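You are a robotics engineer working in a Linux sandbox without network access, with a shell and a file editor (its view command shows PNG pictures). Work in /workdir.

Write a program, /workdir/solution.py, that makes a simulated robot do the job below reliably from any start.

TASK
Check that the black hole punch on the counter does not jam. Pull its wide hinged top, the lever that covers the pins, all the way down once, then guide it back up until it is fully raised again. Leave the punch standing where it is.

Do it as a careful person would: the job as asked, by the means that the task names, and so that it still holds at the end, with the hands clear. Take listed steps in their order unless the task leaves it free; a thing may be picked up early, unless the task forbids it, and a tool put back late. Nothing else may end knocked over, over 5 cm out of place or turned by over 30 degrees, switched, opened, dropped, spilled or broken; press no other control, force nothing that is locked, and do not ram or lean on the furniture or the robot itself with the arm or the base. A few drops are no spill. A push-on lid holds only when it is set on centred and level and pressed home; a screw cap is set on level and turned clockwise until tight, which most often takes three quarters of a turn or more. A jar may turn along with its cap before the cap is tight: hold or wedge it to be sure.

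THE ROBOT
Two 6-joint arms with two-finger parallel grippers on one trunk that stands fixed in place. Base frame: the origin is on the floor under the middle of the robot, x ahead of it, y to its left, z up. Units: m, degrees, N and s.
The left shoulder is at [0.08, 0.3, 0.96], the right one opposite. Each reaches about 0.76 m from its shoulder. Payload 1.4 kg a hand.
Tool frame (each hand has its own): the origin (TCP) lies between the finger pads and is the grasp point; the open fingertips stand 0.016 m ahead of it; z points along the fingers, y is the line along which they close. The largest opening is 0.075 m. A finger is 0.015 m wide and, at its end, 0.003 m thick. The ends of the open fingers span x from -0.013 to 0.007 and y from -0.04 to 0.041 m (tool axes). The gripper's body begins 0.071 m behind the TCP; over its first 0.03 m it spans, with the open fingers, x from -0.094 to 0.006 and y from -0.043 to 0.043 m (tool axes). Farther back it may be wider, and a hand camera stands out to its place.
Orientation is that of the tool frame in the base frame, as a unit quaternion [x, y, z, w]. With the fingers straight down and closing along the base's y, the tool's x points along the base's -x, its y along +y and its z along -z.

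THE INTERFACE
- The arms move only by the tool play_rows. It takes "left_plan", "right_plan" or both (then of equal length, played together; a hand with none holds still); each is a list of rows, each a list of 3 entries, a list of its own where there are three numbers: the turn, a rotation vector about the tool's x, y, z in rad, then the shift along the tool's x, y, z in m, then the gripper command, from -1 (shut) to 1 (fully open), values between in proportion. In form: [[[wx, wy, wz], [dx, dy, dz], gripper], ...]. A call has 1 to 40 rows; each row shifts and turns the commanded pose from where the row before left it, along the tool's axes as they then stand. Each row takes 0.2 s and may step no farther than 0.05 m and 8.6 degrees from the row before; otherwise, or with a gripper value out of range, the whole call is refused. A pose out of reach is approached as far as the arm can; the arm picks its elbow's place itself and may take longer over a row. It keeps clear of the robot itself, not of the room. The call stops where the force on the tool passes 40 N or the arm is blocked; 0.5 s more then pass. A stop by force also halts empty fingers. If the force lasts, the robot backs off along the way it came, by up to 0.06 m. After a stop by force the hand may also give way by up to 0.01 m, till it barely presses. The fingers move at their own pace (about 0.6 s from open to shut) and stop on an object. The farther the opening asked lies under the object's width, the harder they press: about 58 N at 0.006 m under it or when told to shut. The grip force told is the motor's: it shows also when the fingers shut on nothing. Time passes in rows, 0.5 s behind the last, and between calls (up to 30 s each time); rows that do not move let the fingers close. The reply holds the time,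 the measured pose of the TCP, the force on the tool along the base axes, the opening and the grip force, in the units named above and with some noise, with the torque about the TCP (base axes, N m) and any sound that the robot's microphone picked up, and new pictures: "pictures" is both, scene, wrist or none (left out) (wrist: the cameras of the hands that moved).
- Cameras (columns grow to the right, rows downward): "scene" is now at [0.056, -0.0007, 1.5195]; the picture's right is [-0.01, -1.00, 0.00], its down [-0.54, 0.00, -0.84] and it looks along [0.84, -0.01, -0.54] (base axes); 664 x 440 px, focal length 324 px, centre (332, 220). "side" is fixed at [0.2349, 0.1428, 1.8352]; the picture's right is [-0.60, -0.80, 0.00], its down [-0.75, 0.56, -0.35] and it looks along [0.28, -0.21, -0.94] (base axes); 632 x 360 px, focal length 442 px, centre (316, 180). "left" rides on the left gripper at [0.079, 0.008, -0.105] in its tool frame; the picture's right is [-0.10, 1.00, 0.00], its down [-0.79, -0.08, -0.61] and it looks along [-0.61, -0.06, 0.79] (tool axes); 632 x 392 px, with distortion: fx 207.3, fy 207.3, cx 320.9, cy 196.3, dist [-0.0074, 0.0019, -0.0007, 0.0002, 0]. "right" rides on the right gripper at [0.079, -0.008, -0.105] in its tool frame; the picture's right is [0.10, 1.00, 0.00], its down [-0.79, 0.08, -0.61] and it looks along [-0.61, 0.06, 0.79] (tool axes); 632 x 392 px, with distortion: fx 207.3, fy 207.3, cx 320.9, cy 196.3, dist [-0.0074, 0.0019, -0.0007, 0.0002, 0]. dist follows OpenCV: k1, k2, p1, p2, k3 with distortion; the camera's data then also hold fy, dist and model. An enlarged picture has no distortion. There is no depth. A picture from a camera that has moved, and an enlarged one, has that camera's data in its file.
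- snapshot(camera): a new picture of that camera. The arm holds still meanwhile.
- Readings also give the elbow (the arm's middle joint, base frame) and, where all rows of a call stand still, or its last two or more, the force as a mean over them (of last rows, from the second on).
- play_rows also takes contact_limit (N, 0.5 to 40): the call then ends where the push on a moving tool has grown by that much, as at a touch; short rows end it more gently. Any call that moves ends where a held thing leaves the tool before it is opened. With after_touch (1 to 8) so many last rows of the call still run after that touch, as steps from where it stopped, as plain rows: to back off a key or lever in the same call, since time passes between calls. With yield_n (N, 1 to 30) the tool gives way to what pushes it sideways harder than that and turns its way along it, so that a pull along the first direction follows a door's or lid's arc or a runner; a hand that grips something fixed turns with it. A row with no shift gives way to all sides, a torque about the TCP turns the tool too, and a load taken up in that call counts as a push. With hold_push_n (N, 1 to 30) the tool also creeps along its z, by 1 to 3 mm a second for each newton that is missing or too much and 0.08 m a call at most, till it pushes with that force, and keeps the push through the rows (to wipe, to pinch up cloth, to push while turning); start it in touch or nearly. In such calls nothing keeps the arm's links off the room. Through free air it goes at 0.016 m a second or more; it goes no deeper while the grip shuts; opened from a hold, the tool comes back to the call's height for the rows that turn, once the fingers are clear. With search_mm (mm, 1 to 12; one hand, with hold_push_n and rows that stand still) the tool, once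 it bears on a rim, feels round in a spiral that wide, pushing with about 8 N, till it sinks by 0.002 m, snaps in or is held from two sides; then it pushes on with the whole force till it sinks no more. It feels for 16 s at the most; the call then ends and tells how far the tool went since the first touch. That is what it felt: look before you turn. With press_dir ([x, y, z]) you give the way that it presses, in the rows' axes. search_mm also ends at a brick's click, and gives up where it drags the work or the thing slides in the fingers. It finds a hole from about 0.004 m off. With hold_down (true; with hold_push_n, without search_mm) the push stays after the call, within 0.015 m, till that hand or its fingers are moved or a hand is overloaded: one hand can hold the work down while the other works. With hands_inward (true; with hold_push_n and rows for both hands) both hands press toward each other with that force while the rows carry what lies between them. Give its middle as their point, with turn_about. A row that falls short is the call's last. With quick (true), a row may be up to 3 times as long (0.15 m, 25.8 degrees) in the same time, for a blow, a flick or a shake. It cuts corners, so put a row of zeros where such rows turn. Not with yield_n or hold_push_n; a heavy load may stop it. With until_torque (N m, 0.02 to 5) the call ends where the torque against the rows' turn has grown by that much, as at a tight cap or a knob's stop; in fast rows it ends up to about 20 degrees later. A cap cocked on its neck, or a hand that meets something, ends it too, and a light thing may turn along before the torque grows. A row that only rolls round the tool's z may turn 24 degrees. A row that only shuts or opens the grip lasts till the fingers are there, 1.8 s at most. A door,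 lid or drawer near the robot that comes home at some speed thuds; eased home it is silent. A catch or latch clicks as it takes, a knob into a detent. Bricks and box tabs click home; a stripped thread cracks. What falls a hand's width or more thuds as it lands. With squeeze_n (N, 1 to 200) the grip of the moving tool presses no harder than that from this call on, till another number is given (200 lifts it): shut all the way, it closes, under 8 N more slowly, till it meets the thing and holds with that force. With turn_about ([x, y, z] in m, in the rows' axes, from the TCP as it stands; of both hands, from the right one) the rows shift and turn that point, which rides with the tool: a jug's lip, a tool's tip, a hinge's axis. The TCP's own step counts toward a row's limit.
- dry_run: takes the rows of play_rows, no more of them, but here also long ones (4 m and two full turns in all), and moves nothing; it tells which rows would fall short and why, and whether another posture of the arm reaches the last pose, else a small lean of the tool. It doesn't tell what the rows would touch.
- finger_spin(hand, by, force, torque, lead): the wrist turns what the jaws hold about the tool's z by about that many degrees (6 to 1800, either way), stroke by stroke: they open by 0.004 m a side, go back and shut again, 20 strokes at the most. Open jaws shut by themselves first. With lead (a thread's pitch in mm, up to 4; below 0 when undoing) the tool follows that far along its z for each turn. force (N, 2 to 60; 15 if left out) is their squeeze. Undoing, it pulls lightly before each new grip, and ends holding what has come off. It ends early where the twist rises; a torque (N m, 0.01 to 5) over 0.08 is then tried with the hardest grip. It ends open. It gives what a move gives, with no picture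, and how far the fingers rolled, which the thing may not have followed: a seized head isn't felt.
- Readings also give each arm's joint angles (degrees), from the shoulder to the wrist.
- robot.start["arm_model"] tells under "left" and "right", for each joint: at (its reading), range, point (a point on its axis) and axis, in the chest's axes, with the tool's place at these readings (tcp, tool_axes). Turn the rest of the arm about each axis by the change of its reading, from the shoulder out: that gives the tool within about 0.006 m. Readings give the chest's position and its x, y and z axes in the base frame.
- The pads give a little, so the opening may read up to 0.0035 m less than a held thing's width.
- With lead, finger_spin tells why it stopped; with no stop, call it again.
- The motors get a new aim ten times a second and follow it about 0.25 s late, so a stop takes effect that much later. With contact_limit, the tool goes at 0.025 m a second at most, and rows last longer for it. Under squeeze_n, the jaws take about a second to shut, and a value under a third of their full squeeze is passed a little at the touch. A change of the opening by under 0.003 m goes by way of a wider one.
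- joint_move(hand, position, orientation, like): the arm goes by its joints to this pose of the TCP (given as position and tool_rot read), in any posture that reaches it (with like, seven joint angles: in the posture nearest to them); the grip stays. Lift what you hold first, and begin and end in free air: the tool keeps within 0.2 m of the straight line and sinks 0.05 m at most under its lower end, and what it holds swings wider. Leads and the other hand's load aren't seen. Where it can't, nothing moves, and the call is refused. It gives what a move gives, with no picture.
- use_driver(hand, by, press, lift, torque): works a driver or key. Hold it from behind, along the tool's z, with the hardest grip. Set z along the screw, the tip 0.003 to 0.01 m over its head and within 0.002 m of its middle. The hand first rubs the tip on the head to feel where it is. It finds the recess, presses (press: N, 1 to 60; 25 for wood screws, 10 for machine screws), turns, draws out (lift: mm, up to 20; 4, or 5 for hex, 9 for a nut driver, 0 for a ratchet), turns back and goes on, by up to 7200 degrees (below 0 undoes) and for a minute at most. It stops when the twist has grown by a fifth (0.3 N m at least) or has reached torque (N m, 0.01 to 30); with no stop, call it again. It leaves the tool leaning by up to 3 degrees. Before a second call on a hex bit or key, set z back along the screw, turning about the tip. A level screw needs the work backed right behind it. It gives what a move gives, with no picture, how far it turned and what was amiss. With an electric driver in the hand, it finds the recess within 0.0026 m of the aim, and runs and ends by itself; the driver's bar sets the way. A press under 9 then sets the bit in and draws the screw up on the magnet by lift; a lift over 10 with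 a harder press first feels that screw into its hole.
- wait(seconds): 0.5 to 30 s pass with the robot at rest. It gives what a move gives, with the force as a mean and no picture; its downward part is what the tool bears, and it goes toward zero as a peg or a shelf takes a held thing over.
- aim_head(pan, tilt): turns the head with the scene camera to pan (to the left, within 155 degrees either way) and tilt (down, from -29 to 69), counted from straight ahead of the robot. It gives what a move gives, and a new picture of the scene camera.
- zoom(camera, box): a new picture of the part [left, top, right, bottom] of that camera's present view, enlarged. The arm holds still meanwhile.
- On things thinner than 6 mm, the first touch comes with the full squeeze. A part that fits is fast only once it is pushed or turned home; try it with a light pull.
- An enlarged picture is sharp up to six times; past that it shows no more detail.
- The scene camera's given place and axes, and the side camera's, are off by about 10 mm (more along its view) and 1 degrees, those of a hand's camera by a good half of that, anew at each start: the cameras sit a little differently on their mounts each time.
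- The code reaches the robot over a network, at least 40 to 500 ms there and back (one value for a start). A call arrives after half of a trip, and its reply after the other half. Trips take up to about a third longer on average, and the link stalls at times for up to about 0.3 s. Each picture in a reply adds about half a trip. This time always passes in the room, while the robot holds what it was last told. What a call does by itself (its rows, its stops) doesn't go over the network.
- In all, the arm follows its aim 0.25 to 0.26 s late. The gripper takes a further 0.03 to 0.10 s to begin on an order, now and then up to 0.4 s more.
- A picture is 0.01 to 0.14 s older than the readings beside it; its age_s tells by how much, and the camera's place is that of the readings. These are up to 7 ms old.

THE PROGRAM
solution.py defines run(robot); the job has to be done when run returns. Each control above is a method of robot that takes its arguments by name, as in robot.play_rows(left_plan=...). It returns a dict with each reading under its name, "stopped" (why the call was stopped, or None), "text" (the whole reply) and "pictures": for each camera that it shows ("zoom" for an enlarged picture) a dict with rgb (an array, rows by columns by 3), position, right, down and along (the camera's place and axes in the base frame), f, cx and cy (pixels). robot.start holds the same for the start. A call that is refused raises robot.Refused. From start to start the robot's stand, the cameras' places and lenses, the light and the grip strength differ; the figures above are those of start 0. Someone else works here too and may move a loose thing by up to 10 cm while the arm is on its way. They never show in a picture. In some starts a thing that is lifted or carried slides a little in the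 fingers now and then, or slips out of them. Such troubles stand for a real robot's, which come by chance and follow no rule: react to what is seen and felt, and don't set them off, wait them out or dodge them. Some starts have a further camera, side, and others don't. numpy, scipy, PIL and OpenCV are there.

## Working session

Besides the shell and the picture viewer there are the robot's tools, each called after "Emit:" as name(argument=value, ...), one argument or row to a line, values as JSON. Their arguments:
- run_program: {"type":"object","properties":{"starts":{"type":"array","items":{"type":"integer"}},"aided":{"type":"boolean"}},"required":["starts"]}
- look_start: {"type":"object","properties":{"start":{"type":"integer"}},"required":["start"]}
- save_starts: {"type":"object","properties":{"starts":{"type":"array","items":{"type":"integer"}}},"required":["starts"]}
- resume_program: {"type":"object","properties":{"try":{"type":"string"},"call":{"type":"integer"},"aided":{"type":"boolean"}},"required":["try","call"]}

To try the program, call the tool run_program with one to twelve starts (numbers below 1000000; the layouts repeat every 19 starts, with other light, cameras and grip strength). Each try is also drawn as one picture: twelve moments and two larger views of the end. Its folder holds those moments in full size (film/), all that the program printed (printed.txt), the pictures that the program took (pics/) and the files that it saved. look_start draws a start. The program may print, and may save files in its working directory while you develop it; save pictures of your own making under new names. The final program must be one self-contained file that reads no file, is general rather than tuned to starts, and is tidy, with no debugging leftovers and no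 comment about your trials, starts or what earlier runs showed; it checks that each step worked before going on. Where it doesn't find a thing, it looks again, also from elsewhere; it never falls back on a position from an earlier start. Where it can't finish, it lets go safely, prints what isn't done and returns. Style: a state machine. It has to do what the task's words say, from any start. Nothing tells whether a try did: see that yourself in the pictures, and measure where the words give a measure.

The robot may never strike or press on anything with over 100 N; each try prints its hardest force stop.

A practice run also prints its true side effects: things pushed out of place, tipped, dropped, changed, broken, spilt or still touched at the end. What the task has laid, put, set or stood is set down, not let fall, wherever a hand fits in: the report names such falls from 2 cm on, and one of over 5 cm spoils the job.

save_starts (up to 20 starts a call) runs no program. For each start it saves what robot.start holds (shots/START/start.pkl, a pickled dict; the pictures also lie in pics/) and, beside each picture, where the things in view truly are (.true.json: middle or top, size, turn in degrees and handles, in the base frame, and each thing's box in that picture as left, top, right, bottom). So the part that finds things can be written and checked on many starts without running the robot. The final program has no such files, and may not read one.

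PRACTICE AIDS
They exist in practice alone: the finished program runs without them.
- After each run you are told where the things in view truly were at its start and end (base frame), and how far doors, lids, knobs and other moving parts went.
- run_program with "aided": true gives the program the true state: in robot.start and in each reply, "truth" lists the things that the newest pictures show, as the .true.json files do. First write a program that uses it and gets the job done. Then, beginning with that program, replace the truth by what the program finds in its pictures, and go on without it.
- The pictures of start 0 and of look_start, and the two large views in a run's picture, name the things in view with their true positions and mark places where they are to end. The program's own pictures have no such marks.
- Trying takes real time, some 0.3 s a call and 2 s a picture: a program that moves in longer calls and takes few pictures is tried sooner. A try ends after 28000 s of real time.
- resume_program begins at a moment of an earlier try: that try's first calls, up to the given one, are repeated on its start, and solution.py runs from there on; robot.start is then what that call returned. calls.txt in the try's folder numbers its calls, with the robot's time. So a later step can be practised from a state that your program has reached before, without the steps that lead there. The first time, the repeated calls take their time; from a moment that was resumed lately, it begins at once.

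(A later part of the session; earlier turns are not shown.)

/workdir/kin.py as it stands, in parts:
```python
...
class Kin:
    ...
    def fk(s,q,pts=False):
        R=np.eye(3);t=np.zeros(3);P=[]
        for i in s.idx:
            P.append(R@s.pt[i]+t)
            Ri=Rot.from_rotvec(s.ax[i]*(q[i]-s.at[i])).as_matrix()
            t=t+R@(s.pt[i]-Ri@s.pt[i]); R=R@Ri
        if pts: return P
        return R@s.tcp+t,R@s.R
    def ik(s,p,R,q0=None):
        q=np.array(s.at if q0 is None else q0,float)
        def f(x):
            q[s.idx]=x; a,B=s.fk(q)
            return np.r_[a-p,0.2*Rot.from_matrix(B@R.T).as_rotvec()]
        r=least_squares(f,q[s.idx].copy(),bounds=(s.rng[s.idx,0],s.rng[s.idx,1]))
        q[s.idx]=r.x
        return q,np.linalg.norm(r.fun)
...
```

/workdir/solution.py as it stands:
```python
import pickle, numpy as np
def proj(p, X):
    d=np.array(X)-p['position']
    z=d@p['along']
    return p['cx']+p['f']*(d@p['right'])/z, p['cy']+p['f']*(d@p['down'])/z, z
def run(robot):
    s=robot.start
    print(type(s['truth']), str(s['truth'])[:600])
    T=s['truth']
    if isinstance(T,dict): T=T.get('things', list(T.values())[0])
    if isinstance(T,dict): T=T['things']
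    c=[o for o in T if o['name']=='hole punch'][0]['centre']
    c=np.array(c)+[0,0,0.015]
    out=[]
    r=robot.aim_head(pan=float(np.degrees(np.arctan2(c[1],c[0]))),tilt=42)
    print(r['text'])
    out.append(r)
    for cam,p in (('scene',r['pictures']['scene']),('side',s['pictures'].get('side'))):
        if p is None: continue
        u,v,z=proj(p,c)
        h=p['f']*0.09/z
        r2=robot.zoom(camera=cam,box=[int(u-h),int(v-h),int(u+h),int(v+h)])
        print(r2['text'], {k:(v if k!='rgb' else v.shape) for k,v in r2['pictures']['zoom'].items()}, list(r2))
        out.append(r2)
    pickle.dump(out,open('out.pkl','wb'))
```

View /workdir/runs/003_start0/film.png

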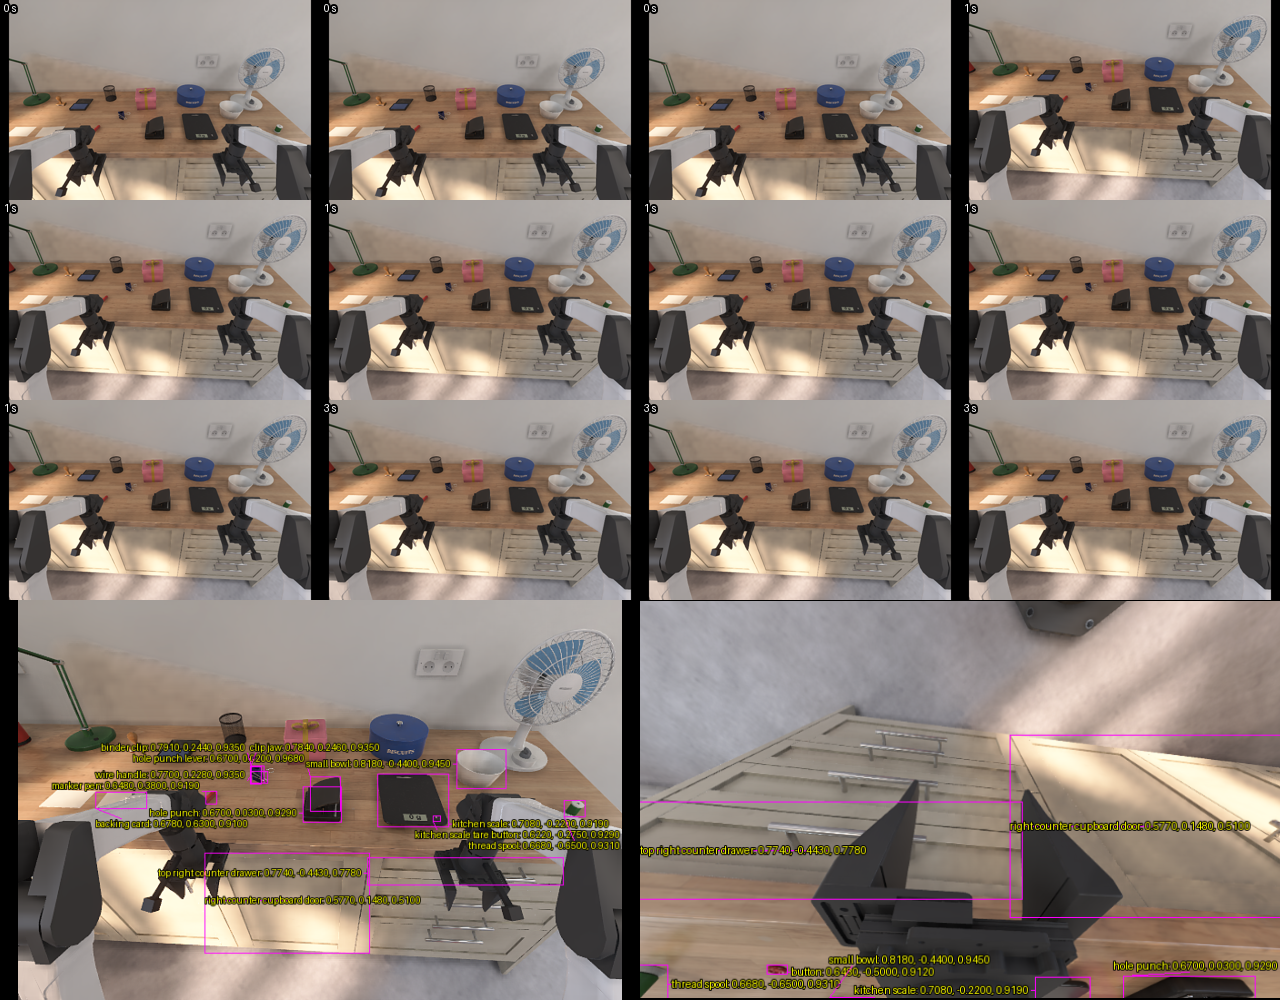

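```bash
cd /workdir; cat > devlib.py <<'EOF'
import pickle, numpy as np
from scipy.spatial.transform import Rotation as Rot, Slerp
np.set_printoptions(precision=4,suppress=True,linewidth=200)
def proj(p, X):
    d=np.array(X)-p['position']
    z=d@p['along']
    return p['cx']+p['f']*(d@p['right'])/z, p['cy']+p['f']*(d@p['down'])/z, z
def ori(az,pitch,roll=0):
    az,pitch,roll=np.radians([az,pitch,roll])
    z=np.array([np.cos(az)*np.cos(pitch),np.sin(az)*np.cos(pitch),-np.sin(pitch)])
    y=np.array([-np.sin(az),np.cos(az),0]); x=np.cross(y,z)
    return np.c_[x,y,z]@Rot.from_rotvec([0,0,roll]).as_matrix()
OUT=[]
def thing(r,n):
    l=[o for o in r.get('truth',[]) if o['name']==n]
    return l[0] if l else {}
class Arm:
    def __init__(s,robot,h):
        s.r=robot;s.h=h;s.last=robot.start;s.p,s.R=s.meas();s.g=1 if robot.start[h+'_width']>0.04 else -1
    def meas(s): return np.array(s.last[s.h+'_position']),Rot.from_quat(s.last[s.h+'_tool_rot']).as_matrix()
    def go(s,p,R=None,g=None,step=0.04,hold=0,tag='',**kw):
        p=np.array(p,float);R=s.R if R is None else R
        if g is not None:s.g=g
        w=Rot.from_matrix(s.R.T@R).as_rotvec()
        n=int(max(1,np.ceil(np.linalg.norm(p-s.p)/step-1e-6),np.ceil(np.degrees(np.linalg.norm(w))/8)))
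        rows=[];Rc=s.R
        for i in range(n):
            rows.append([list(w/n),list(Rc.T@(p-s.p)/n),s.g]);Rc=Rc@Rot.from_rotvec(w/n).as_matrix()
        rows+=[[[0,0,0],[0,0,0],s.g]]*hold
        s.last=s.r.play_rows(**{s.h+'_plan':rows},**kw);s.p,s.R=p,R
        s.log(tag);return s.last
    def log(s,tag=''):
        r=s.last;a,B=s.meas();OUT.append((tag,r))
        print(tag,'t',r['time'],'cmd',s.p,'err',(1000*(a-s.p)).round(1),'rot',np.degrees(Rot.from_matrix(B@s.R.T).as_rotvec()).round(1),'F',r[s.h+'_ft_force'],'lev',thing(r,'hole punch lever').get('now'),thing(r,'hole punch').get('centre'),r['stopped'] or '')
def zoom(robot,cam,p,c,half=0.09,tag='zoom'):
    u,v,z=proj(p,c);h=p['f']*half/z
    r=robot.zoom(camera=cam,box=[int(u-h),int(v-h),int(u+h),int(v+h)]);OUT.append((tag,r));return r
def save(): pickle.dump(OUT,open('out.pkl','wb'))
EOF
cat > exp.py <<'EOF'
def run(robot):
    s=robot.start
    c=np.array(thing(s,'hole punch')['centre'])+[0,0,0.015]
    sc=robot.aim_head(pan=2,tilt=42)['pictures']['scene']
    a=Arm(robot,'right')
    a.go(a.p+[0,0,0.17],g=-1,tag='up')
    R=ori(20,35,90)
    h=np.array(thing(s,'hole punch lever')['handles'][0])
    a.go(h+[0,0,0.07]-0.014*R[:,2],R,hold=3,tag='over',pictures='both')
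    print(a.last['text'])
    h=np.array(thing(a.last,'hole punch lever')['handles'][0])
    a.go(h+[0,0,0.03]-0.014*R[:,2],R,step=0.01,hold=3,tag='over',pictures='both')
    zoom(robot,'scene',sc,c,0.11)
    for i in range(16):
        r=a.go(a.p+[0,0,-0.006],step=0.003,hold=3,tag=f'd{i}',pictures='wrist')
        if r['stopped'] or r['right_ft_force'][2]>30: break
    print(a.last['text'])
    zoom(robot,'scene',sc,c,0.11)
    zoom(robot,'side',s['pictures']['side'],c,0.11)
    for j in range(i//2+1):
        r=a.go(a.p+[0,0,0.012],step=0.003,hold=3,tag=f'u{j}',pictures='wrist')
    save()
EOF
cat devlib.py exp.py > solution.py
```

```text
(no output)
```

Emit:
run_program(
  starts=[0],
  aided=true,
)

```text
start 0: the program ran to its end; ended at 63 s after 30 calls; force stops 0; side effects: none; picture: runs/004_start0/film.png
truly, at the start (base frame, m): hole punch lever middle [0.67, 0.02, 0.968], turned to -0.0 degrees (shut 0.0, open 16.0); kitchen scale tare button middle [0.622, -0.275, 0.929], slid to -0.0 (shut 0.0, open 0.002); marker pen middle [0.648, 0.38, 0.919], turned -20.0 degrees; button middle [0.648, -0.5, 0.912], turned 0.0 degrees; kitchen scale middle [0.708, -0.22, 0.919], turned -90.0 degrees; hole punch middle [0.67, 0.03, 0.929], turned 0.0 degrees; wire handle middle [0.77, 0.228, 0.935], turned to 0.0 degrees (shut 0.0, open 155.0); clip jaw middle [0.784, 0.246, 0.935], turned to -0.0 degrees (shut 0.0, open 38.0); binder clip middle [0.791, 0.244, 0.935], turned 80.0 degrees; top right counter drawer middle [0.774, -0.443, 0.778], slid to 0.0 (shut 0.0, open 0.475); wire handle middle [0.805, 0.222, 0.935], turned to 0.0 degrees (shut 0.0, open 155.0); backing card middle [0.678, 0.63, 0.91], turned -85.0 degrees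; thread spool middle [0.668, -0.65, 0.931], turned 0.0 degrees; small bowl middle [0.818, -0.44, 0.945], turned 0.0 degrees; right counter cupboard door middle [0.577, 0.148, 0.51], turned to 0.0 degrees (shut 0.0, open 94.0)
truly, at the end (base frame, m): hole punch lever middle [0.671, 0.021, 0.968], turned to -0.0 degrees (shut 0.0, open 16.0); hole punch middle [0.671, 0.031, 0.929], turned 0.0 degrees; kitchen scale middle [0.708, -0.22, 0.919], turned -90.0 degrees; marker pen middle [0.648, 0.38, 0.919], turned -20.0 degrees; wire handle middle [0.77, 0.228, 0.935], turned to 0.0 degrees (shut 0.0, open 155.0); wire handle middle [0.805, 0.222, 0.935], turned to 0.0 degrees (shut 0.0, open 155.0); kitchen scale tare button middle [0.622, -0.275, 0.929], slid to -0.0 (shut 0.0, open 0.002); binder clip middle [0.791, 0.244, 0.935], turned 80.0 degrees; clip jaw middle [0.784, 0.246, 0.935], turned to -0.0 degrees (shut 0.0, open 38.0); box lid middle [0.948, 0.1, 1.007], turned -85.0 degrees; gift box middle [0.948, 0.1, 0.958], turned -85.0 degrees; lid middle [0.998, -0.22, 0.998], turned -90.0 degrees; button tin middle [0.998, -0.22, 0.952], turned -90.0 degrees; backing card middle [0.678, 0.63, 0.91], turned -85.0 degrees; right counter cupboard door middle [0.577, 0.148, 0.51], turned to 0.0 degrees (shut 0.0, open 94.0)
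truly, parts that move: hole punch lever turns from 0 (shut) to 16 (open) degrees: -0 at the start, -0 to 6.2 on the way, -0 at the end; kitchen scale tare button slides from 0 (shut) to 2 (open) mm: -0 at the start, -0 to -0 on the way, -0 at the end; wire handle turns from 0 (shut) to 155 (open) degrees: 0 at the start, 0 to 0 on the way, 0 at the end; clip jaw turns from 0 (shut) to 38 (open) degrees: -0 at the start, -0 to -0 on the way, -0 at the end; top right counter drawer slides from 0 (shut) to 475 (open) mm: 0 at the start, 0 to 0 on the way, 0 at the end; wire handle turns from 0 (shut) to 155 (open) degrees: 0 at the start, 0 to 0 on the way, 0 at the end; right counter cupboard door turns from 0 (shut) to 94 (open) degrees: 0 at the start, 0 to 0 on the way, 0 at the end
929] 
d13 t 39.2 cmd [ 0.6592 -0.0109  0.936 ] err [21.4 11.6 55.7] rot [  6.9 -13.6   0.4] F [-2.6, -1.5, 8.6] lev 6.2 [0.67, 0.031, 0.929] 
d14 t 41.8 cmd [ 0.6592 -0.0109  0.93  ] err [24.2 15.  75.7] rot [  8.6 -16.6   0.8] F [0.5, -0.6, -0.1] lev -0.0 [0.671, 0.031, 0.929] stopped in row 5 (right hand): the arm was blocked (hand on something outside); the commanded pose is now the measured one
time: 41.8
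left_position: [0.3945, 0.301, 0.8866]
left_tool_rot: [0.0, 1.0, -0.003, -0.006]
left_ft_force: [0.3, 0.0, -0.4]
left_mean force: [0.01, 0.19, -0.04]
left_ft_torque: [-0.02, -0.01, -0.03]
left_width: 0.075
left_grip_force: 0.0
left_joint angles: [-0.3, 26.7, 0.0, 93.0, 60.9, 89.7, -0.3]
left_elbow: [0.199, 0.3008, 1.196]
right_position: [0.6834, 0.0041, 1.0057]
right_tool_rot: [0.462, 0.654, 0.503, 0.325]
right_ft_force: [0.5, -0.6, -0.1]
right_mean force: [-1.51, -0.7, 8.69]
right_ft_torque: [0.05, -0.12, 0.02]
right_width: 0.0
right_grip_force: 44.7
right_joint angles: [22.5, 48.2, 0.0, 70.3, -12.2, 90.5, 92.6]
right_elbow: [0.2599, -0.217, 1.1359]
right joints allow a turn about the tool's z of: [20.0, -210.0]
chest position: [-0.0001, -0.0, 0.9599]
chest axes: [[1.0, 0.0, 0.0], [0.0, 1.0, 0.0], [0.0, 0.0, 1.0]]
head pan, tilt: [1.9, 42.0]
stops so far: 1
stopped in row 5 (right hand): the arm was blocked (hand on something outside); the commanded pose is now the measured one
u0 t 45.4 cmd [ 0.6592 -0.0109  0.942 ] err [22.2 14.  63.1] rot [  8.3 -15.6   0.7] F [3.0, 1.6, -0.4] lev -0.0 [0.671, 0.031, 0.929] 
u1 t 47.8 cmd [ 0.6592 -0.0109  0.954 ] err [18.5 11.6 53.4] rot [  7.5 -14.1   0.6] F [5.5, 2.6, -0.2] lev -0.0 [0.671, 0.031, 0.929] 
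u2 t 50.3 cmd [ 0.6592 -0.0109  0.966 ] err [15.2  9.8 49.7] rot [  7.3 -13.6   0.6] F [4.3, 2.8, -1.8] lev -0.0 [0.671, 0.031, 0.929] 
u3 t 52.8 cmd [ 0.6592 -0.0109  0.978 ] err [12.1  8.3 49.9] rot [  7.3 -13.6   0.6] F [2.1, 0.5, -2.0] lev -0.0 [0.671, 0.031, 0.929] 
u4 t 55.2 cmd [ 0.6592 -0.0109  0.99  ] err [ 8.6  6.4 45.1] rot [  7.1 -13.2   0.5] F [-0.3, 0.6, -2.0] lev -0.0 [0.671, 0.031, 0.929] 
u5 t 57.6 cmd [ 0.6592 -0.0109  1.002 ] err [ 6.   5.1 44.9] rot [  7.1 -13.2   0.5] F [-0.3, -0.6, -2.5] lev -0.0 [0.671, 0.031, 0.929] 
u6 t 60.1 cmd [ 0.6592 -0.0109  1.014 ] err [ 3.9  4.1 44.7] rot [  7.1 -13.2   0.5] F [-0.7, 0.5, -2.1] lev -0.0 [0.671, 0.031, 0.929] 
u7 t 62.5 cmd [ 0.6592 -0.0109  1.026 ] err [ 0.5  2.6 45.3] rot [  7.1 -13.2   0.5] F [-0.6, 0.9, -2.9] lev -0.0 [0.671, 0.031, 0.929]
```

```bash
cd /workdir; grep -E "^(up|over|d[0-9])" runs/004_start0/printed.txt; cat > show.py <<'EOF'
import sys,pickle,numpy as np,cv2
from PIL import Image
o=pickle.load(open(f'runs/{sys.argv[1]}/out.pkl','rb'))
sel=sys.argv[2:]
ims=[]
for tag,r in o:
    for c,p in r.get('pictures',{}).items():
        if not sel or tag in sel or c in sel or f'{tag}:{c}' in sel:
            im=np.zeros((440,664,3),np.uint8); a=p['rgb']; im[:a.shape[0],:a.shape[1]]=(255*(a/255.)**0.75)
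            cv2.putText(im,f'{tag}:{c}',(5,20),0,0.7,(255,255,0),2); ims.append(im)
while len(ims)%3: ims.append(ims[0]*0)
Image.fromarray(np.vstack([np.hstack(ims[i:i+3]) for i in range(0,len(ims),3)])).save('my/z.png')
EOF
python3 show.py 004_start0 zoom d13 scene
```

```text
up t 3.2 cmd [ 0.3982 -0.3012  1.0545] err [  3.1  -0.3 -43.2] rot [ 0.  -1.4 -0.1] F [2.2, -0.9, 1.7] lev -0.0 [0.67, 0.03, 0.929] 
over t 6.9 cmd [ 0.6592 -0.0109  1.06  ] err [ -2.7  -2.2 -38.3] rot [ 0.2 -0.5  0.3] F [-6.5, -3.6, -1.3] lev -0.0 [0.67, 0.03, 0.929] 
over t 9.5 cmd [ 0.6592 -0.0109  1.02  ] err [  8.7   2.7 -13.8] rot [ 2.3 -4.9  0. ] F [6.6, 2.1, 3.9] lev 1.0 [0.67, 0.03, 0.929] 
d0 t 12.4 cmd [ 0.6592 -0.0109  1.014 ] err [ 9.4  3.3 -9.2] rot [ 2.5 -5.5  0.1] F [3.8, 1.4, 3.6] lev 1.6 [0.67, 0.031, 0.929] 
d1 t 14.5 cmd [ 0.6592 -0.0109  1.008 ] err [ 9.6  3.4 -4. ] rot [ 2.8 -5.7  0.1] F [1.4, -0.3, 3.7] lev 1.9 [0.67, 0.031, 0.929] 
d2 t 16.6 cmd [ 0.6592 -0.0109  1.002 ] err [10.6  4.2  0.9] rot [ 2.9 -6.5  0.1] F [2.9, 1.5, 4.2] lev 2.4 [0.67, 0.031, 0.929] 
d3 t 18.7 cmd [ 0.6592 -0.0109  0.996 ] err [11.5  5.2  5.9] rot [ 3.4 -7.   0.1] F [2.2, 0.4, 5.0] lev 2.7 [0.67, 0.031, 0.929] 
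d4 t 20.7 cmd [ 0.6592 -0.0109  0.99  ] err [12.2  5.8 10.7] rot [ 3.7 -7.7  0.2] F [1.2, 0.2, 4.7] lev 3.1 [0.67, 0.031, 0.929] 
d5 t 22.8 cmd [ 0.6592 -0.0109  0.984 ] err [13.   6.1 15.8] rot [ 4.  -8.2  0.2] F [2.1, 0.6, 5.3] lev 3.4 [0.67, 0.031, 0.929] 
d6 t 24.9 cmd [ 0.6592 -0.0109  0.978 ] err [13.6  6.6 20.5] rot [ 4.3 -8.9  0.2] F [0.5, -0.5, 4.3] lev 3.8 [0.67, 0.031, 0.929] 
d7 t 27.0 cmd [ 0.6592 -0.0109  0.972 ] err [14.5  7.  26.1] rot [ 4.5 -9.4  0.2] F [0.0, 0.8, 6.8] lev 3.8 [0.67, 0.031, 0.929] 
d8 t 29.0 cmd [ 0.6592 -0.0109  0.966 ] err [15.   7.7 30.7] rot [  4.9 -10.1   0.3] F [-2.2, -0.6, 6.0] lev 4.4 [0.67, 0.031, 0.929] 
d9 t 31.1 cmd [ 0.6592 -0.0109  0.96  ] err [16.4  8.4 36.2] rot [  5.3 -10.7   0.3] F [-1.3, -0.8, 7.6] lev 4.5 [0.67, 0.031, 0.929] 
d10 t 33.1 cmd [ 0.6592 -0.0109  0.954 ] err [18.1  9.1 40.9] rot [  5.7 -11.6   0.4] F [-1.0, -0.5, 8.2] lev 4.9 [0.67, 0.031, 0.929] 
d11 t 35.2 cmd [ 0.6592 -0.0109  0.948 ] err [18.6 10.1 46. ] rot [  6.  -12.1   0.4] F [-0.9, -0.4, 7.3] lev 5.2 [0.67, 0.031, 0.929] 
d12 t 37.2 cmd [ 0.6592 -0.0109  0.942 ] err [19.8 10.9 50.9] rot [  6.5 -12.8   0.4] F [-1.2, -0.8, 8.2] lev 5.7 [0.67, 0.031, 0.929] 
d13 t 39.2 cmd [ 0.6592 -0.0109  0.936 ] err [21.4 11.6 55.7] rot [  6.9 -13.6   0.4] F [-2.6, -1.5, 8.6] lev 6.2 [0.67, 0.031, 0.929] 
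d14 t 41.8 cmd [ 0.6592 -0.0109  0.93  ] err [24.2 15.  75.7] rot [  8.6 -16.6   0.8] F [0.5, -0.6, -0.1] lev -0.0 [0.671, 0.031, 0.929] stopped in row 5 (right hand): the arm was blocked (hand on something outside); the commanded pose is now the measured one
```

View /workdir/my/z.png

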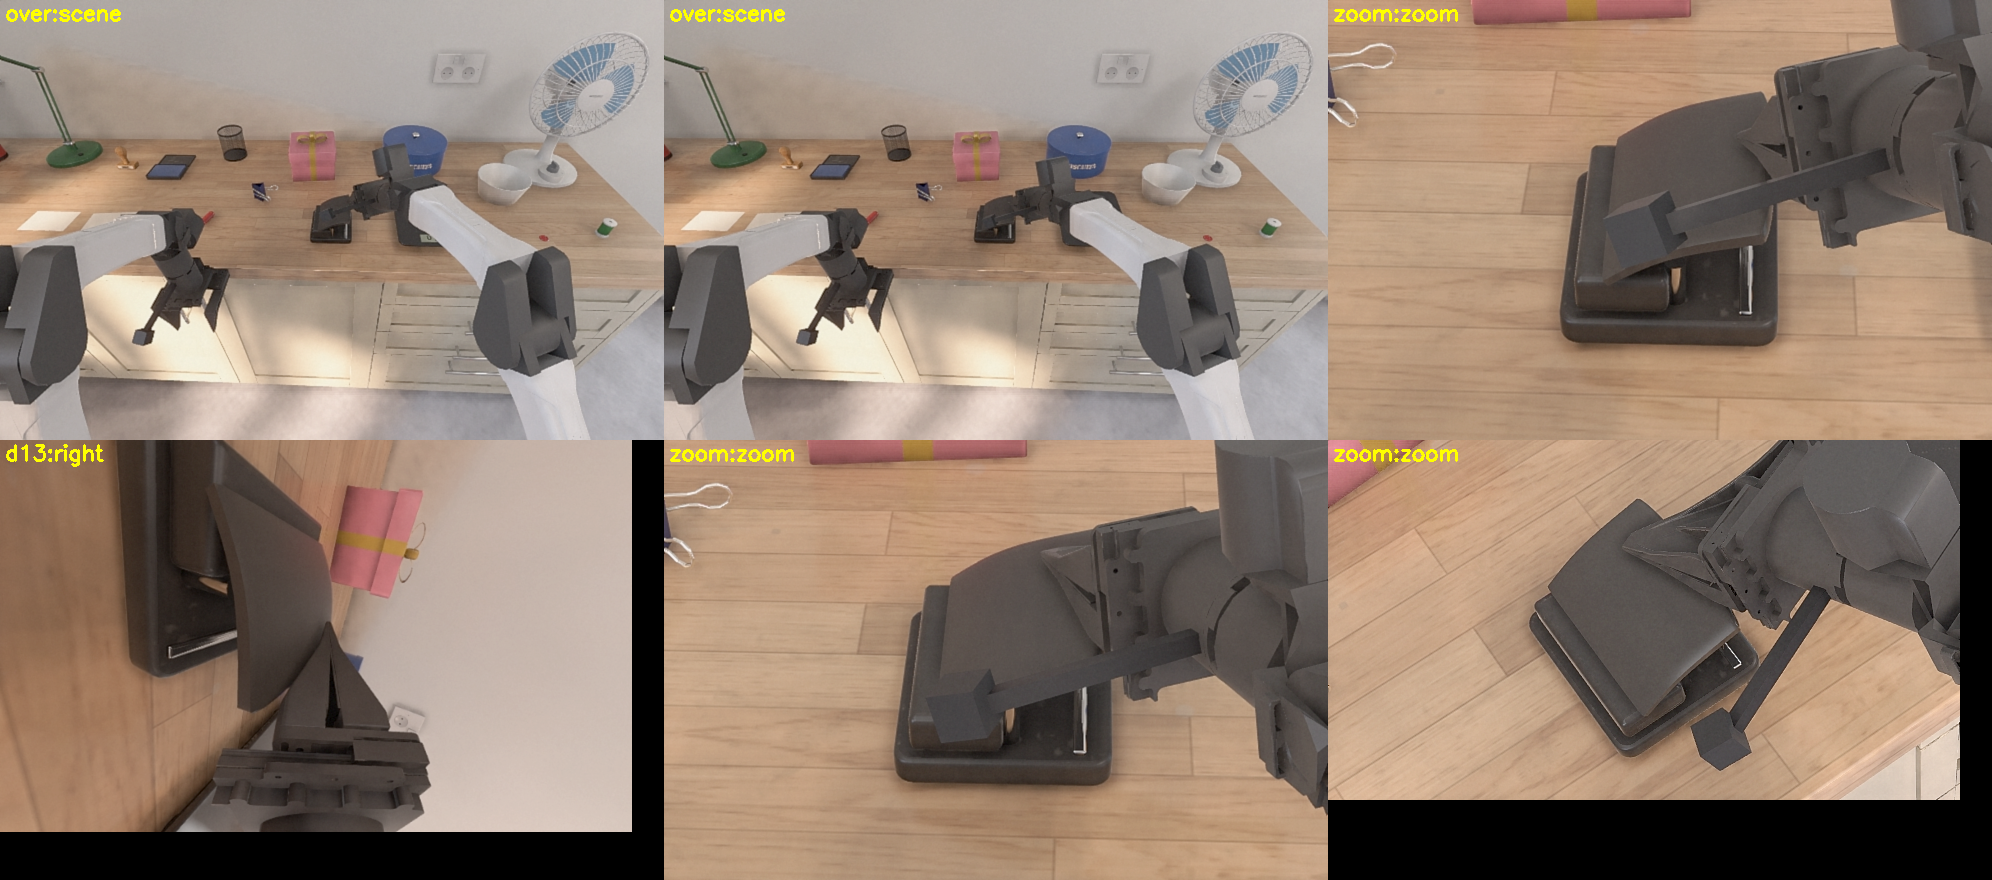

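```bash
cd /workdir; python3 -c "
import pickle
o=pickle.load(open('runs/004_start0/out.pkl','rb'))
for t,r in o:
    if t in('up',): print(r['text']); print(list(r))
    if 'right_joint angles' in r: print(t,r['right_position'],r['right_joint angles'],r.get('right_mean force'),r['right_ft_torque'],[l for l in r['text'].split('\n') if not l.startswith(('left','right','chest','head','time'))])
"; cat runs/004_start0/calls.txt | head
```

```text
time: 3.2
left_position: [0.3944, 0.3011, 0.8866]
left_tool_rot: [0.0, 1.0, -0.003, -0.006]
left_ft_force: [0.2, 0.7, -0.6]
left_ft_torque: [0.0, -0.03, 0.02]
left_width: 0.075
left_grip_force: 0.0
left_joint angles: [-0.3, 26.7, 0.0, 93.0, 60.9, 89.7, -0.3]
left_elbow: [0.199, 0.3008, 1.196]
right_position: [0.4013, -0.3015, 1.0113]
right_tool_rot: [-0.001, 1.0, -0.002, 0.014]
right_ft_force: [2.2, -0.9, 1.7]
right_ft_torque: [-0.03, -0.08, -0.04]
right_width: 0.0
right_grip_force: 44.3
right_joint angles: [-0.1, 25.2, 0.0, 66.3, 87.0, 90.2, -0.2]
right_elbow: [0.1921, -0.3002, 1.1991]
right hand out of reach, approached as far as the arm can: row 4 (row 4: joint 4 at its end (1 is at the shoulder); short by 0.01 m and 0.0 degrees)
right joints allow a turn about the tool's z of: [120.0, -120.0]
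chest position: [-0.0001, -0.0, 0.9599]
chest axes: [[1.0, 0.0, 0.0], [0.0, 1.0, 0.0], [0.0, 0.0, 1.0]]
head pan, tilt: [1.9, 42.0]
['stopped', 'text', 'time', 'left_position', 'left_tool_rot', 'left_ft_force', 'left_ft_torque', 'left_width', 'left_grip_force', 'left_joint angles', 'left_elbow', 'right_position', 'right_tool_rot', 'right_ft_force', 'right_ft_torque', 'right_width', 'right_grip_force', 'right_joint angles', 'right_elbow', 'right hand out of reach, approached as far as the arm can', "right joints allow a turn about the tool's z of", 'chest position', 'chest axes', 'head pan, tilt', 'truth', 'pictures']
up [0.4013, -0.3015, 1.0113] [-0.1, 25.2, 0.0, 66.3, 87.0, 90.2, -0.2] None [-0.03, -0.08, -0.04] []
over [0.6565, -0.0131, 1.0217] [22.3, 45.9, 0.0, 54.7, 24.0, 91.7, 91.2] [-8.37, -3.41, -2.07] [-0.05, 0.04, 0.01] []
over [0.6679, -0.0082, 1.0062] [22.4, 46.3, 0.0, 61.4, 11.9, 91.8, 91.6] [6.72, 2.27, 3.84] [-0.07, 0.03, 0.04] []
d0 [0.6686, -0.0076, 1.0048] [22.4, 46.3, 0.0, 62.4, 10.3, 91.7, 91.6] [4.18, 1.39, 3.81] [-0.09, 0.01, 0.06] []
d1 [0.6688, -0.0075, 1.004] [22.4, 46.3, 0.0, 62.9, 9.5, 91.7, 91.6] [0.15, -0.23, 3.54] [-0.08, 0.06, 0.04] []
d2 [0.6698, -0.0067, 1.0029] [22.4, 46.3, 0.0, 63.6, 8.0, 91.7, 91.6] [2.41, 0.64, 4.81] [-0.08, 0.03, 0.07] []
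d3 [0.6707, -0.0057, 1.0019] [22.4, 46.4, 0.0, 64.4, 6.5, 91.7, 91.7] [2.57, 0.88, 5.26] [-0.08, 0.06, 0.0] []
d4 [0.6714, -0.0051, 1.0007] [22.4, 46.4, 0.0, 65.2, 4.9, 91.6, 91.7] [2.47, 0.92, 5.64] [-0.08, 0.02, 0.03] []
d5 [0.6722, -0.0048, 0.9998] [22.4, 46.5, 0.0, 65.9, 3.5, 91.6, 91.8] [1.82, 0.43, 5.63] [-0.1, 0.0, 0.05] []
d6 [0.6728, -0.0043, 0.9985] [22.4, 46.5, 0.0, 66.8, 1.9, 91.5, 91.8] [-0.92, -0.33, 5.81] [-0.1, 0.03, 0.04] []
d7 [0.6737, -0.0039, 0.9981] [22.4, 46.6, 0.0, 67.3, 0.8, 91.5, 91.8] [0.52, -0.34, 6.78] [-0.11, -0.02, 0.03] []
d8 [0.6742, -0.0032, 0.9967] [22.5, 46.6, 0.0, 68.2, -1.1, 91.5, 91.9] [-0.61, -0.54, 6.58] [-0.13, -0.01, 0.0] []
d9 [0.6756, -0.0025, 0.9962] [22.4, 46.9, 0.0, 68.4, -2.2, 91.4, 91.9] [-1.26, -0.42, 7.52] [-0.1, 0.02, 0.03] []
d10 [0.6773, -0.0018, 0.9949] [22.4, 47.3, 0.0, 68.8, -3.9, 91.3, 91.9] [-0.25, -0.24, 7.57] [-0.08, -0.01, 0.03] []
d11 [0.6778, -0.0008, 0.994] [22.5, 47.5, 0.0, 69.3, -5.3, 91.3, 92.0] [-1.83, -0.66, 7.59] [-0.13, 0.03, 0.02] []
d12 [0.679, -0.0, 0.9929] [22.5, 47.8, 0.0, 69.9, -7.0, 91.3, 92.2] [-1.01, -0.77, 8.27] [-0.06, 0.0, 0.03] []
d13 [0.6806, 0.0007, 0.9917] [22.5, 48.3, 0.0, 70.1, -8.6, 91.2, 92.2] [-3.18, -1.28, 8.35] [-0.09, -0.05, 0.06] []
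d14 [0.6834, 0.0041, 1.0057] [22.5, 48.2, 0.0, 70.3, -12.2, 90.5, 92.6] [-1.51, -0.7, 8.69] [0.05, -0.12, 0.02] ['stops so far: 1', 'stopped in row 5 (right hand): the arm was blocked (hand on something outside); the commanded pose is now the measured one']
u0 [0.6814, 0.0031, 1.0051] [22.5, 47.7, 0.0, 70.2, -10.5, 90.7, 92.6] [3.99, 1.97, -1.4] [0.06, -0.09, 0.03] ['stops so far: 1']
u1 [0.6777, 0.0007, 1.0074] [22.5, 46.6, 0.0, 70.2, -7.6, 90.8, 92.5] [6.7, 2.75, -0.98] [0.05, -0.06, -0.01] ['stops so far: 1']
u2 [0.6744, -0.0011, 1.0157] [22.4, 45.2, 0.0, 70.2, -5.8, 90.8, 92.5] [3.52, 1.7, -1.63] [0.08, -0.04, 0.02] ['stops so far: 1']
u3 [0.6713, -0.0026, 1.0279] [22.4, 43.7, 0.0, 70.1, -4.3, 90.8, 92.5] [2.31, 1.34, -1.82] [0.03, 0.0, 0.03] ['stops so far: 1']
u4 [0.6678, -0.0045, 1.0351] [22.4, 42.5, 0.0, 70.0, -2.4, 90.8, 92.5] [0.84, 0.96, -2.54] [0.1, -0.03, 0.03] ['stops so far: 1']
u5 [0.6652, -0.0058, 1.0469] [22.4, 41.3, 0.0, 69.3, -0.6, 90.8, 92.5] [-1.24, -0.31, -3.27] [0.07, -0.09, -0.01] ['stops so far: 1']
u6 [0.6631, -0.0068, 1.0587] [22.4, 40.4, 0.0, 68.1, 1.5, 90.7, 92.5] [-1.21, -0.44, -2.74] [0.07, -0.08, 0.0] ['stops so far: 1']
u7 [0.6597, -0.0083, 1.0713] [22.3, 39.2, 0.0, 67.4, 3.5, 90.7, 92.5] [-0.04, 0.19, -2.39] [0.05, -0.02, 0.0] ['stops so far: 1']
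1 1.3 s aim_head
2 3.2 s play_rows
3 6.9 s play_rows
4 9.5 s play_rows
5 10.2 s zoom
6 12.4 s play_rows
7 14.5 s play_rows
8 16.6 s play_rows
9 18.7 s play_rows
10 20.7 s play_rows
```

```bash
cd /workdir; python3 - <<'EOF'
s=open('devlib.py').read()
s=s.replace("r['stopped'] or '')","r.get(s.h+'_mean force'),[l for l in r['text'].split('\\n') if not l.startswith(('left_','right_','chest','head','time',s.h+' joints allow'))])")
open('devlib.py','w').write(s)
EOF
cat > exp.py <<'EOF'
def run(robot):
    s=robot.start
    c=np.array(thing(s,'hole punch')['centre'])+[0,0,0.015]
    sc=robot.aim_head(pan=2,tilt=42)['pictures']['scene']
    a=Arm(robot,'right')
    a.go(a.p+[0.02,0,0.17],ori(0,50,30),g=-1,tag='up')
    R=ori(20,40,90)
    h=np.array(thing(s,'hole punch lever')['handles'][0])+[-0.015,-0.004,0]
    a.go(h+[0,0,0.07]-0.014*R[:,2],R,hold=3,tag='over')
    a.go(h+[0,0,0.01]-0.014*R[:,2],R,step=0.01,hold=3,tag='near',pictures='wrist')
    zoom(robot,'scene',sc,c,0.11)
    d=list(R.T@[0,0,-1])
    for i,f in enumerate((6,12,16,20,25)):
        r=a.go(a.p,hold=20,tag=f'd{i}',pictures='wrist',hold_push_n=f,press_dir=d)
        if r['stopped']: break
        a.last=robot.wait(seconds=0.5);a.log('wait')
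    zoom(robot,'scene',sc,c,0.11)
    zoom(robot,'side',s['pictures']['side'],c,0.11)
    for j in range(4):
        r=a.go(a.p+[0,0,0.04],step=0.008,hold=3,tag=f'u{j}')
    save()
EOF
cat devlib.py exp.py > solution.py
```

```text
(no output)
```

Emit:
run_program(
  starts=[0],
  aided=true,
)

```text
start 0: the program ran to its end; ended at 41 s after 16 calls; force stops 0; side effects: none; picture: runs/005_start0/film.png
truly, at the start (base frame, m): hole punch lever middle [0.67, 0.02, 0.968], turned to -0.0 degrees (shut 0.0, open 16.0); kitchen scale tare button middle [0.622, -0.275, 0.929], slid to -0.0 (shut 0.0, open 0.002); marker pen middle [0.648, 0.38, 0.919], turned -20.0 degrees; button middle [0.648, -0.5, 0.912], turned 0.0 degrees; kitchen scale middle [0.708, -0.22, 0.919], turned -90.0 degrees; hole punch middle [0.67, 0.03, 0.929], turned 0.0 degrees; wire handle middle [0.77, 0.228, 0.935], turned to 0.0 degrees (shut 0.0, open 155.0); clip jaw middle [0.784, 0.246, 0.935], turned to -0.0 degrees (shut 0.0, open 38.0); binder clip middle [0.791, 0.244, 0.935], turned 80.0 degrees; top right counter drawer middle [0.774, -0.443, 0.778], slid to 0.0 (shut 0.0, open 0.475); wire handle middle [0.805, 0.222, 0.935], turned to 0.0 degrees (shut 0.0, open 155.0); backing card middle [0.678, 0.63, 0.91], turned -85.0 degrees; thread spool middle [0.668, -0.65, 0.931], turned 0.0 degrees; small bowl middle [0.818, -0.44, 0.945], turned 0.0 degrees; right counter cupboard door middle [0.577, 0.148, 0.51], turned to 0.0 degrees (shut 0.0, open 94.0)
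truly, at the end (base frame, m): hole punch lever middle [0.67, 0.021, 0.968], turned to -0.0 degrees (shut 0.0, open 16.0); hole punch middle [0.67, 0.032, 0.929], turned 0.0 degrees; marker pen middle [0.648, 0.38, 0.919], turned -20.0 degrees; kitchen scale middle [0.708, -0.22, 0.919], turned -90.0 degrees; kitchen scale tare button middle [0.622, -0.275, 0.929], slid to -0.0 (shut 0.0, open 0.002); wire handle middle [0.77, 0.228, 0.935], turned to 0.0 degrees (shut 0.0, open 155.0); wire handle middle [0.805, 0.222, 0.935], turned to 0.0 degrees (shut 0.0, open 155.0); binder clip middle [0.791, 0.244, 0.935], turned 80.0 degrees; clip jaw middle [0.784, 0.246, 0.935], turned to -0.0 degrees (shut 0.0, open 38.0); box lid middle [0.948, 0.1, 1.007], turned -85.0 degrees; gift box middle [0.948, 0.1, 0.958], turned -85.0 degrees; lid middle [0.998, -0.22, 0.998], turned -90.0 degrees; backing card middle [0.678, 0.63, 0.91], turned -85.0 degrees; right counter cupboard door middle [0.577, 0.148, 0.51], turned to 0.0 degrees (shut 0.0, open 94.0); button tin middle [0.998, -0.22, 0.952], turned -90.0 degrees
truly, parts that move: hole punch lever turns from 0 (shut) to 16 (open) degrees: -0 at the start, -0 to 6.8 on the way, -0 at the end; kitchen scale tare button slides from 0 (shut) to 2 (open) mm: -0 at the start, -0 to -0 on the way, -0 at the end; wire handle turns from 0 (shut) to 155 (open) degrees: 0 at the start, 0 to 0 on the way, 0 at the end; clip jaw turns from 0 (shut) to 38 (open) degrees: -0 at the start, -0 to -0 on the way, -0 at the end; top right counter drawer slides from 0 (shut) to 475 (open) mm: 0 at the start, 0 to 0 on the way, 0 at the end; wire handle turns from 0 (shut) to 155 (open) degrees: 0 at the start, 0 to 0 on the way, 0 at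 the end; right counter cupboard door turns from 0 (shut) to 94 (open) degrees: 0 at the start, 0 to 0 on the way, 0 at the end
up t 3.8 cmd [ 0.4182 -0.3012  1.0545] err [ 0.3  0.9 -0.7] rot [0.  0.5 0.5] F [0.3, 0.1, 0.1] lev -0.0 [0.67, 0.03, 0.929] None []
over t 7.3 cmd [ 0.6449 -0.0147  1.061 ] err [-0.1 -1.8  8.3] rot [ 0.3 -0.5  0.1] F [-11.2, -5.7, -4.4] lev -0.0 [0.67, 0.03, 0.929] [-9.99, -4.28, -4.16] []
near t 10.0 cmd [ 0.6449 -0.0147  1.001 ] err [8.2 2.  8.4] rot [ 0.9 -1.9 -0.2] F [12.7, 3.8, 4.5] lev -0.0 [0.67, 0.03, 0.929] [11.49, 4.39, 4.18] []
d0 t 15.8 cmd [ 0.6449 -0.0147  1.001 ] err [14.6  5.1  1.4] rot [ 3.4 -6.7 -0.3] F [8.4, 3.6, 5.1] lev 3.5 [0.67, 0.03, 0.929] [8.01, 2.95, 4.99] []
wait t 17.4 cmd [ 0.6449 -0.0147  1.001 ] err [14.4  5.5  1.2] rot [ 3.4 -6.6 -0.2] F [4.4, 2.4, 5.0] lev 3.4 [0.67, 0.03, 0.929] [5.1, 1.93, 4.87] []
d1 t 22.5 cmd [ 0.6449 -0.0147  1.001 ] err [24.3 12.7 -8.4] rot [  6.7 -13.    0.2] F [-0.4, -0.7, 8.6] lev 6.8 [0.67, 0.03, 0.929] [1.7, 0.73, 7.88] []
wait t 24.0 cmd [ 0.6449 -0.0147  1.001 ] err [24.3 12.7 -8.4] rot [  6.8 -13.2   0.3] F [-1.2, -1.5, 8.2] lev 6.7 [0.67, 0.03, 0.929] [-1.5, -0.93, 8.6] []
d2 t 29.6 cmd [ 0.6449 -0.0147  1.001 ] err [40.8 24.9  5.7] rot [ 13.4 -24.    0.9] F [-2.6, -2.2, 4.3] lev 0.2 [0.67, 0.031, 0.929] [-3.12, -1.23, 11.09] ['stops so far: 1', 'stopped in row 21 (right hand): the arm was blocked (hand on something outside); the commanded pose is now the measured one']
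u0 t 33.4 cmd [ 0.6449 -0.0147  1.041 ] err [ 27.3  16.8 -29.5] rot [ 11.1 -20.    0.6] F [6.0, 1.9, -1.1] lev -0.0 [0.67, 0.032, 0.929] [7.14, 3.31, -0.71] ['stops so far: 1']
u1 t 35.8 cmd [ 0.6449 -0.0147  1.081 ] err [ 13.9  10.8 -31.1] rot [ 11.2 -20.1   0.5] F [5.6, 2.6, -0.5] lev -0.0 [0.67, 0.032, 0.929] [6.53, 2.99, -0.11] ['stops so far: 1']
u2 t 38.3 cmd [ 0.6449 -0.0147  1.121 ] err [ -0.2   2.8 -37.8] rot [ 11.  -19.7   0.4] F [2.3, 1.5, -0.4] lev -0.0 [0.67, 0.032, 0.929] [4.37, 2.1, -0.85] ['stops so far: 1']
u3 t 40.7 cmd [ 0.6449 -0.0147  1.161 ] err [-14.1  -4.5 -44.3] rot [ 10.8 -19.4   0.4] F [-1.2, 0.0, -3.5] lev -0.0 [0.67, 0.032, 0.929] [-0.76, 0.29, -2.57] ['stops so far: 1']
```

```bash
cd /workdir; python3 show.py 005_start0 near d0 d1 zoom; cat >> devlib.py <<'EOF'
def jm(a,p,R,tag='jm'):
    a.last=a.r.joint_move(hand=a.h,position=list(map(float,p)),orientation=list(map(float,Rot.from_matrix(R).as_quat())));a.p,a.R=np.array(p),R;a.log(tag)
def vrows(a,dzs): return [[[0,0,0],list(a.R.T@[0,0,dz]),a.g] for dz in dzs]
def play(a,rows,tag,**kw):
    a.last=a.r.play_rows(**{a.h+'_plan':rows},**kw);a.log(tag);return a.last
EOF
cat > exp.py <<'EOF'
def run(robot):
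    s=robot.start
    c=np.array(thing(s,'hole punch')['centre'])+[0,0,0.015]
    sc=robot.aim_head(pan=2,tilt=42)['pictures']['scene']
    a=Arm(robot,'right')
    a.go(a.p+[0.02,0,0.17],ori(0,50,30),g=-1,tag='up')
    R=ori(20,40,90)
    h=np.array(thing(s,'hole punch lever')['handles'][0])+[-0.015,-0.006,0]
    a.go(h+[0,0,0.07]-0.014*R[:,2],R,hold=3,tag='over')
    a.go(h+[0,0,0.0]-0.014*R[:,2],R,step=0.01,hold=3,tag='near',pictures='wrist')
    print(robot.dry_run(right_plan=vrows(a,[0.01]))['text'])
    k=Kin(s,'right');K=np.array([80,80,1,80,10,10,10.])
    def cmd(F):
        tip=h+[0,0,-0.001*F]
        q,e=k.ik(tip-0.014*R[:,2],R)
        J=np.zeros((3,7))
        for i in k.idx:
            q2=q.copy();q2[i]+=1e-5;p2,R2=k.fk(q2);J[:,i]=(p2+0.014*R2[:,2]-tip)/1e-5
        qc=q+J.T@[0,0,-F]/K
        print('   F',F,'qc',np.degrees(qc).round(1),'q',np.degrees(q).round(1))
        return k.fk(qc)
    for F in (3,6,8,9,10,11,12,13,14,16,18):
        r=a.go(*cmd(F),step=0.005,hold=3,tag=f'F{F}',pictures='wrist' if F in (6,9,12) else 'none')
        print('   ',r['right_joint angles'],r['right_ft_torque'])
        if r['stopped']: break
    save()
EOF
(sed '/^if __name__/,$d' kin.py; cat devlib.py exp.py) > solution.py
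```

```text
(no output)
```

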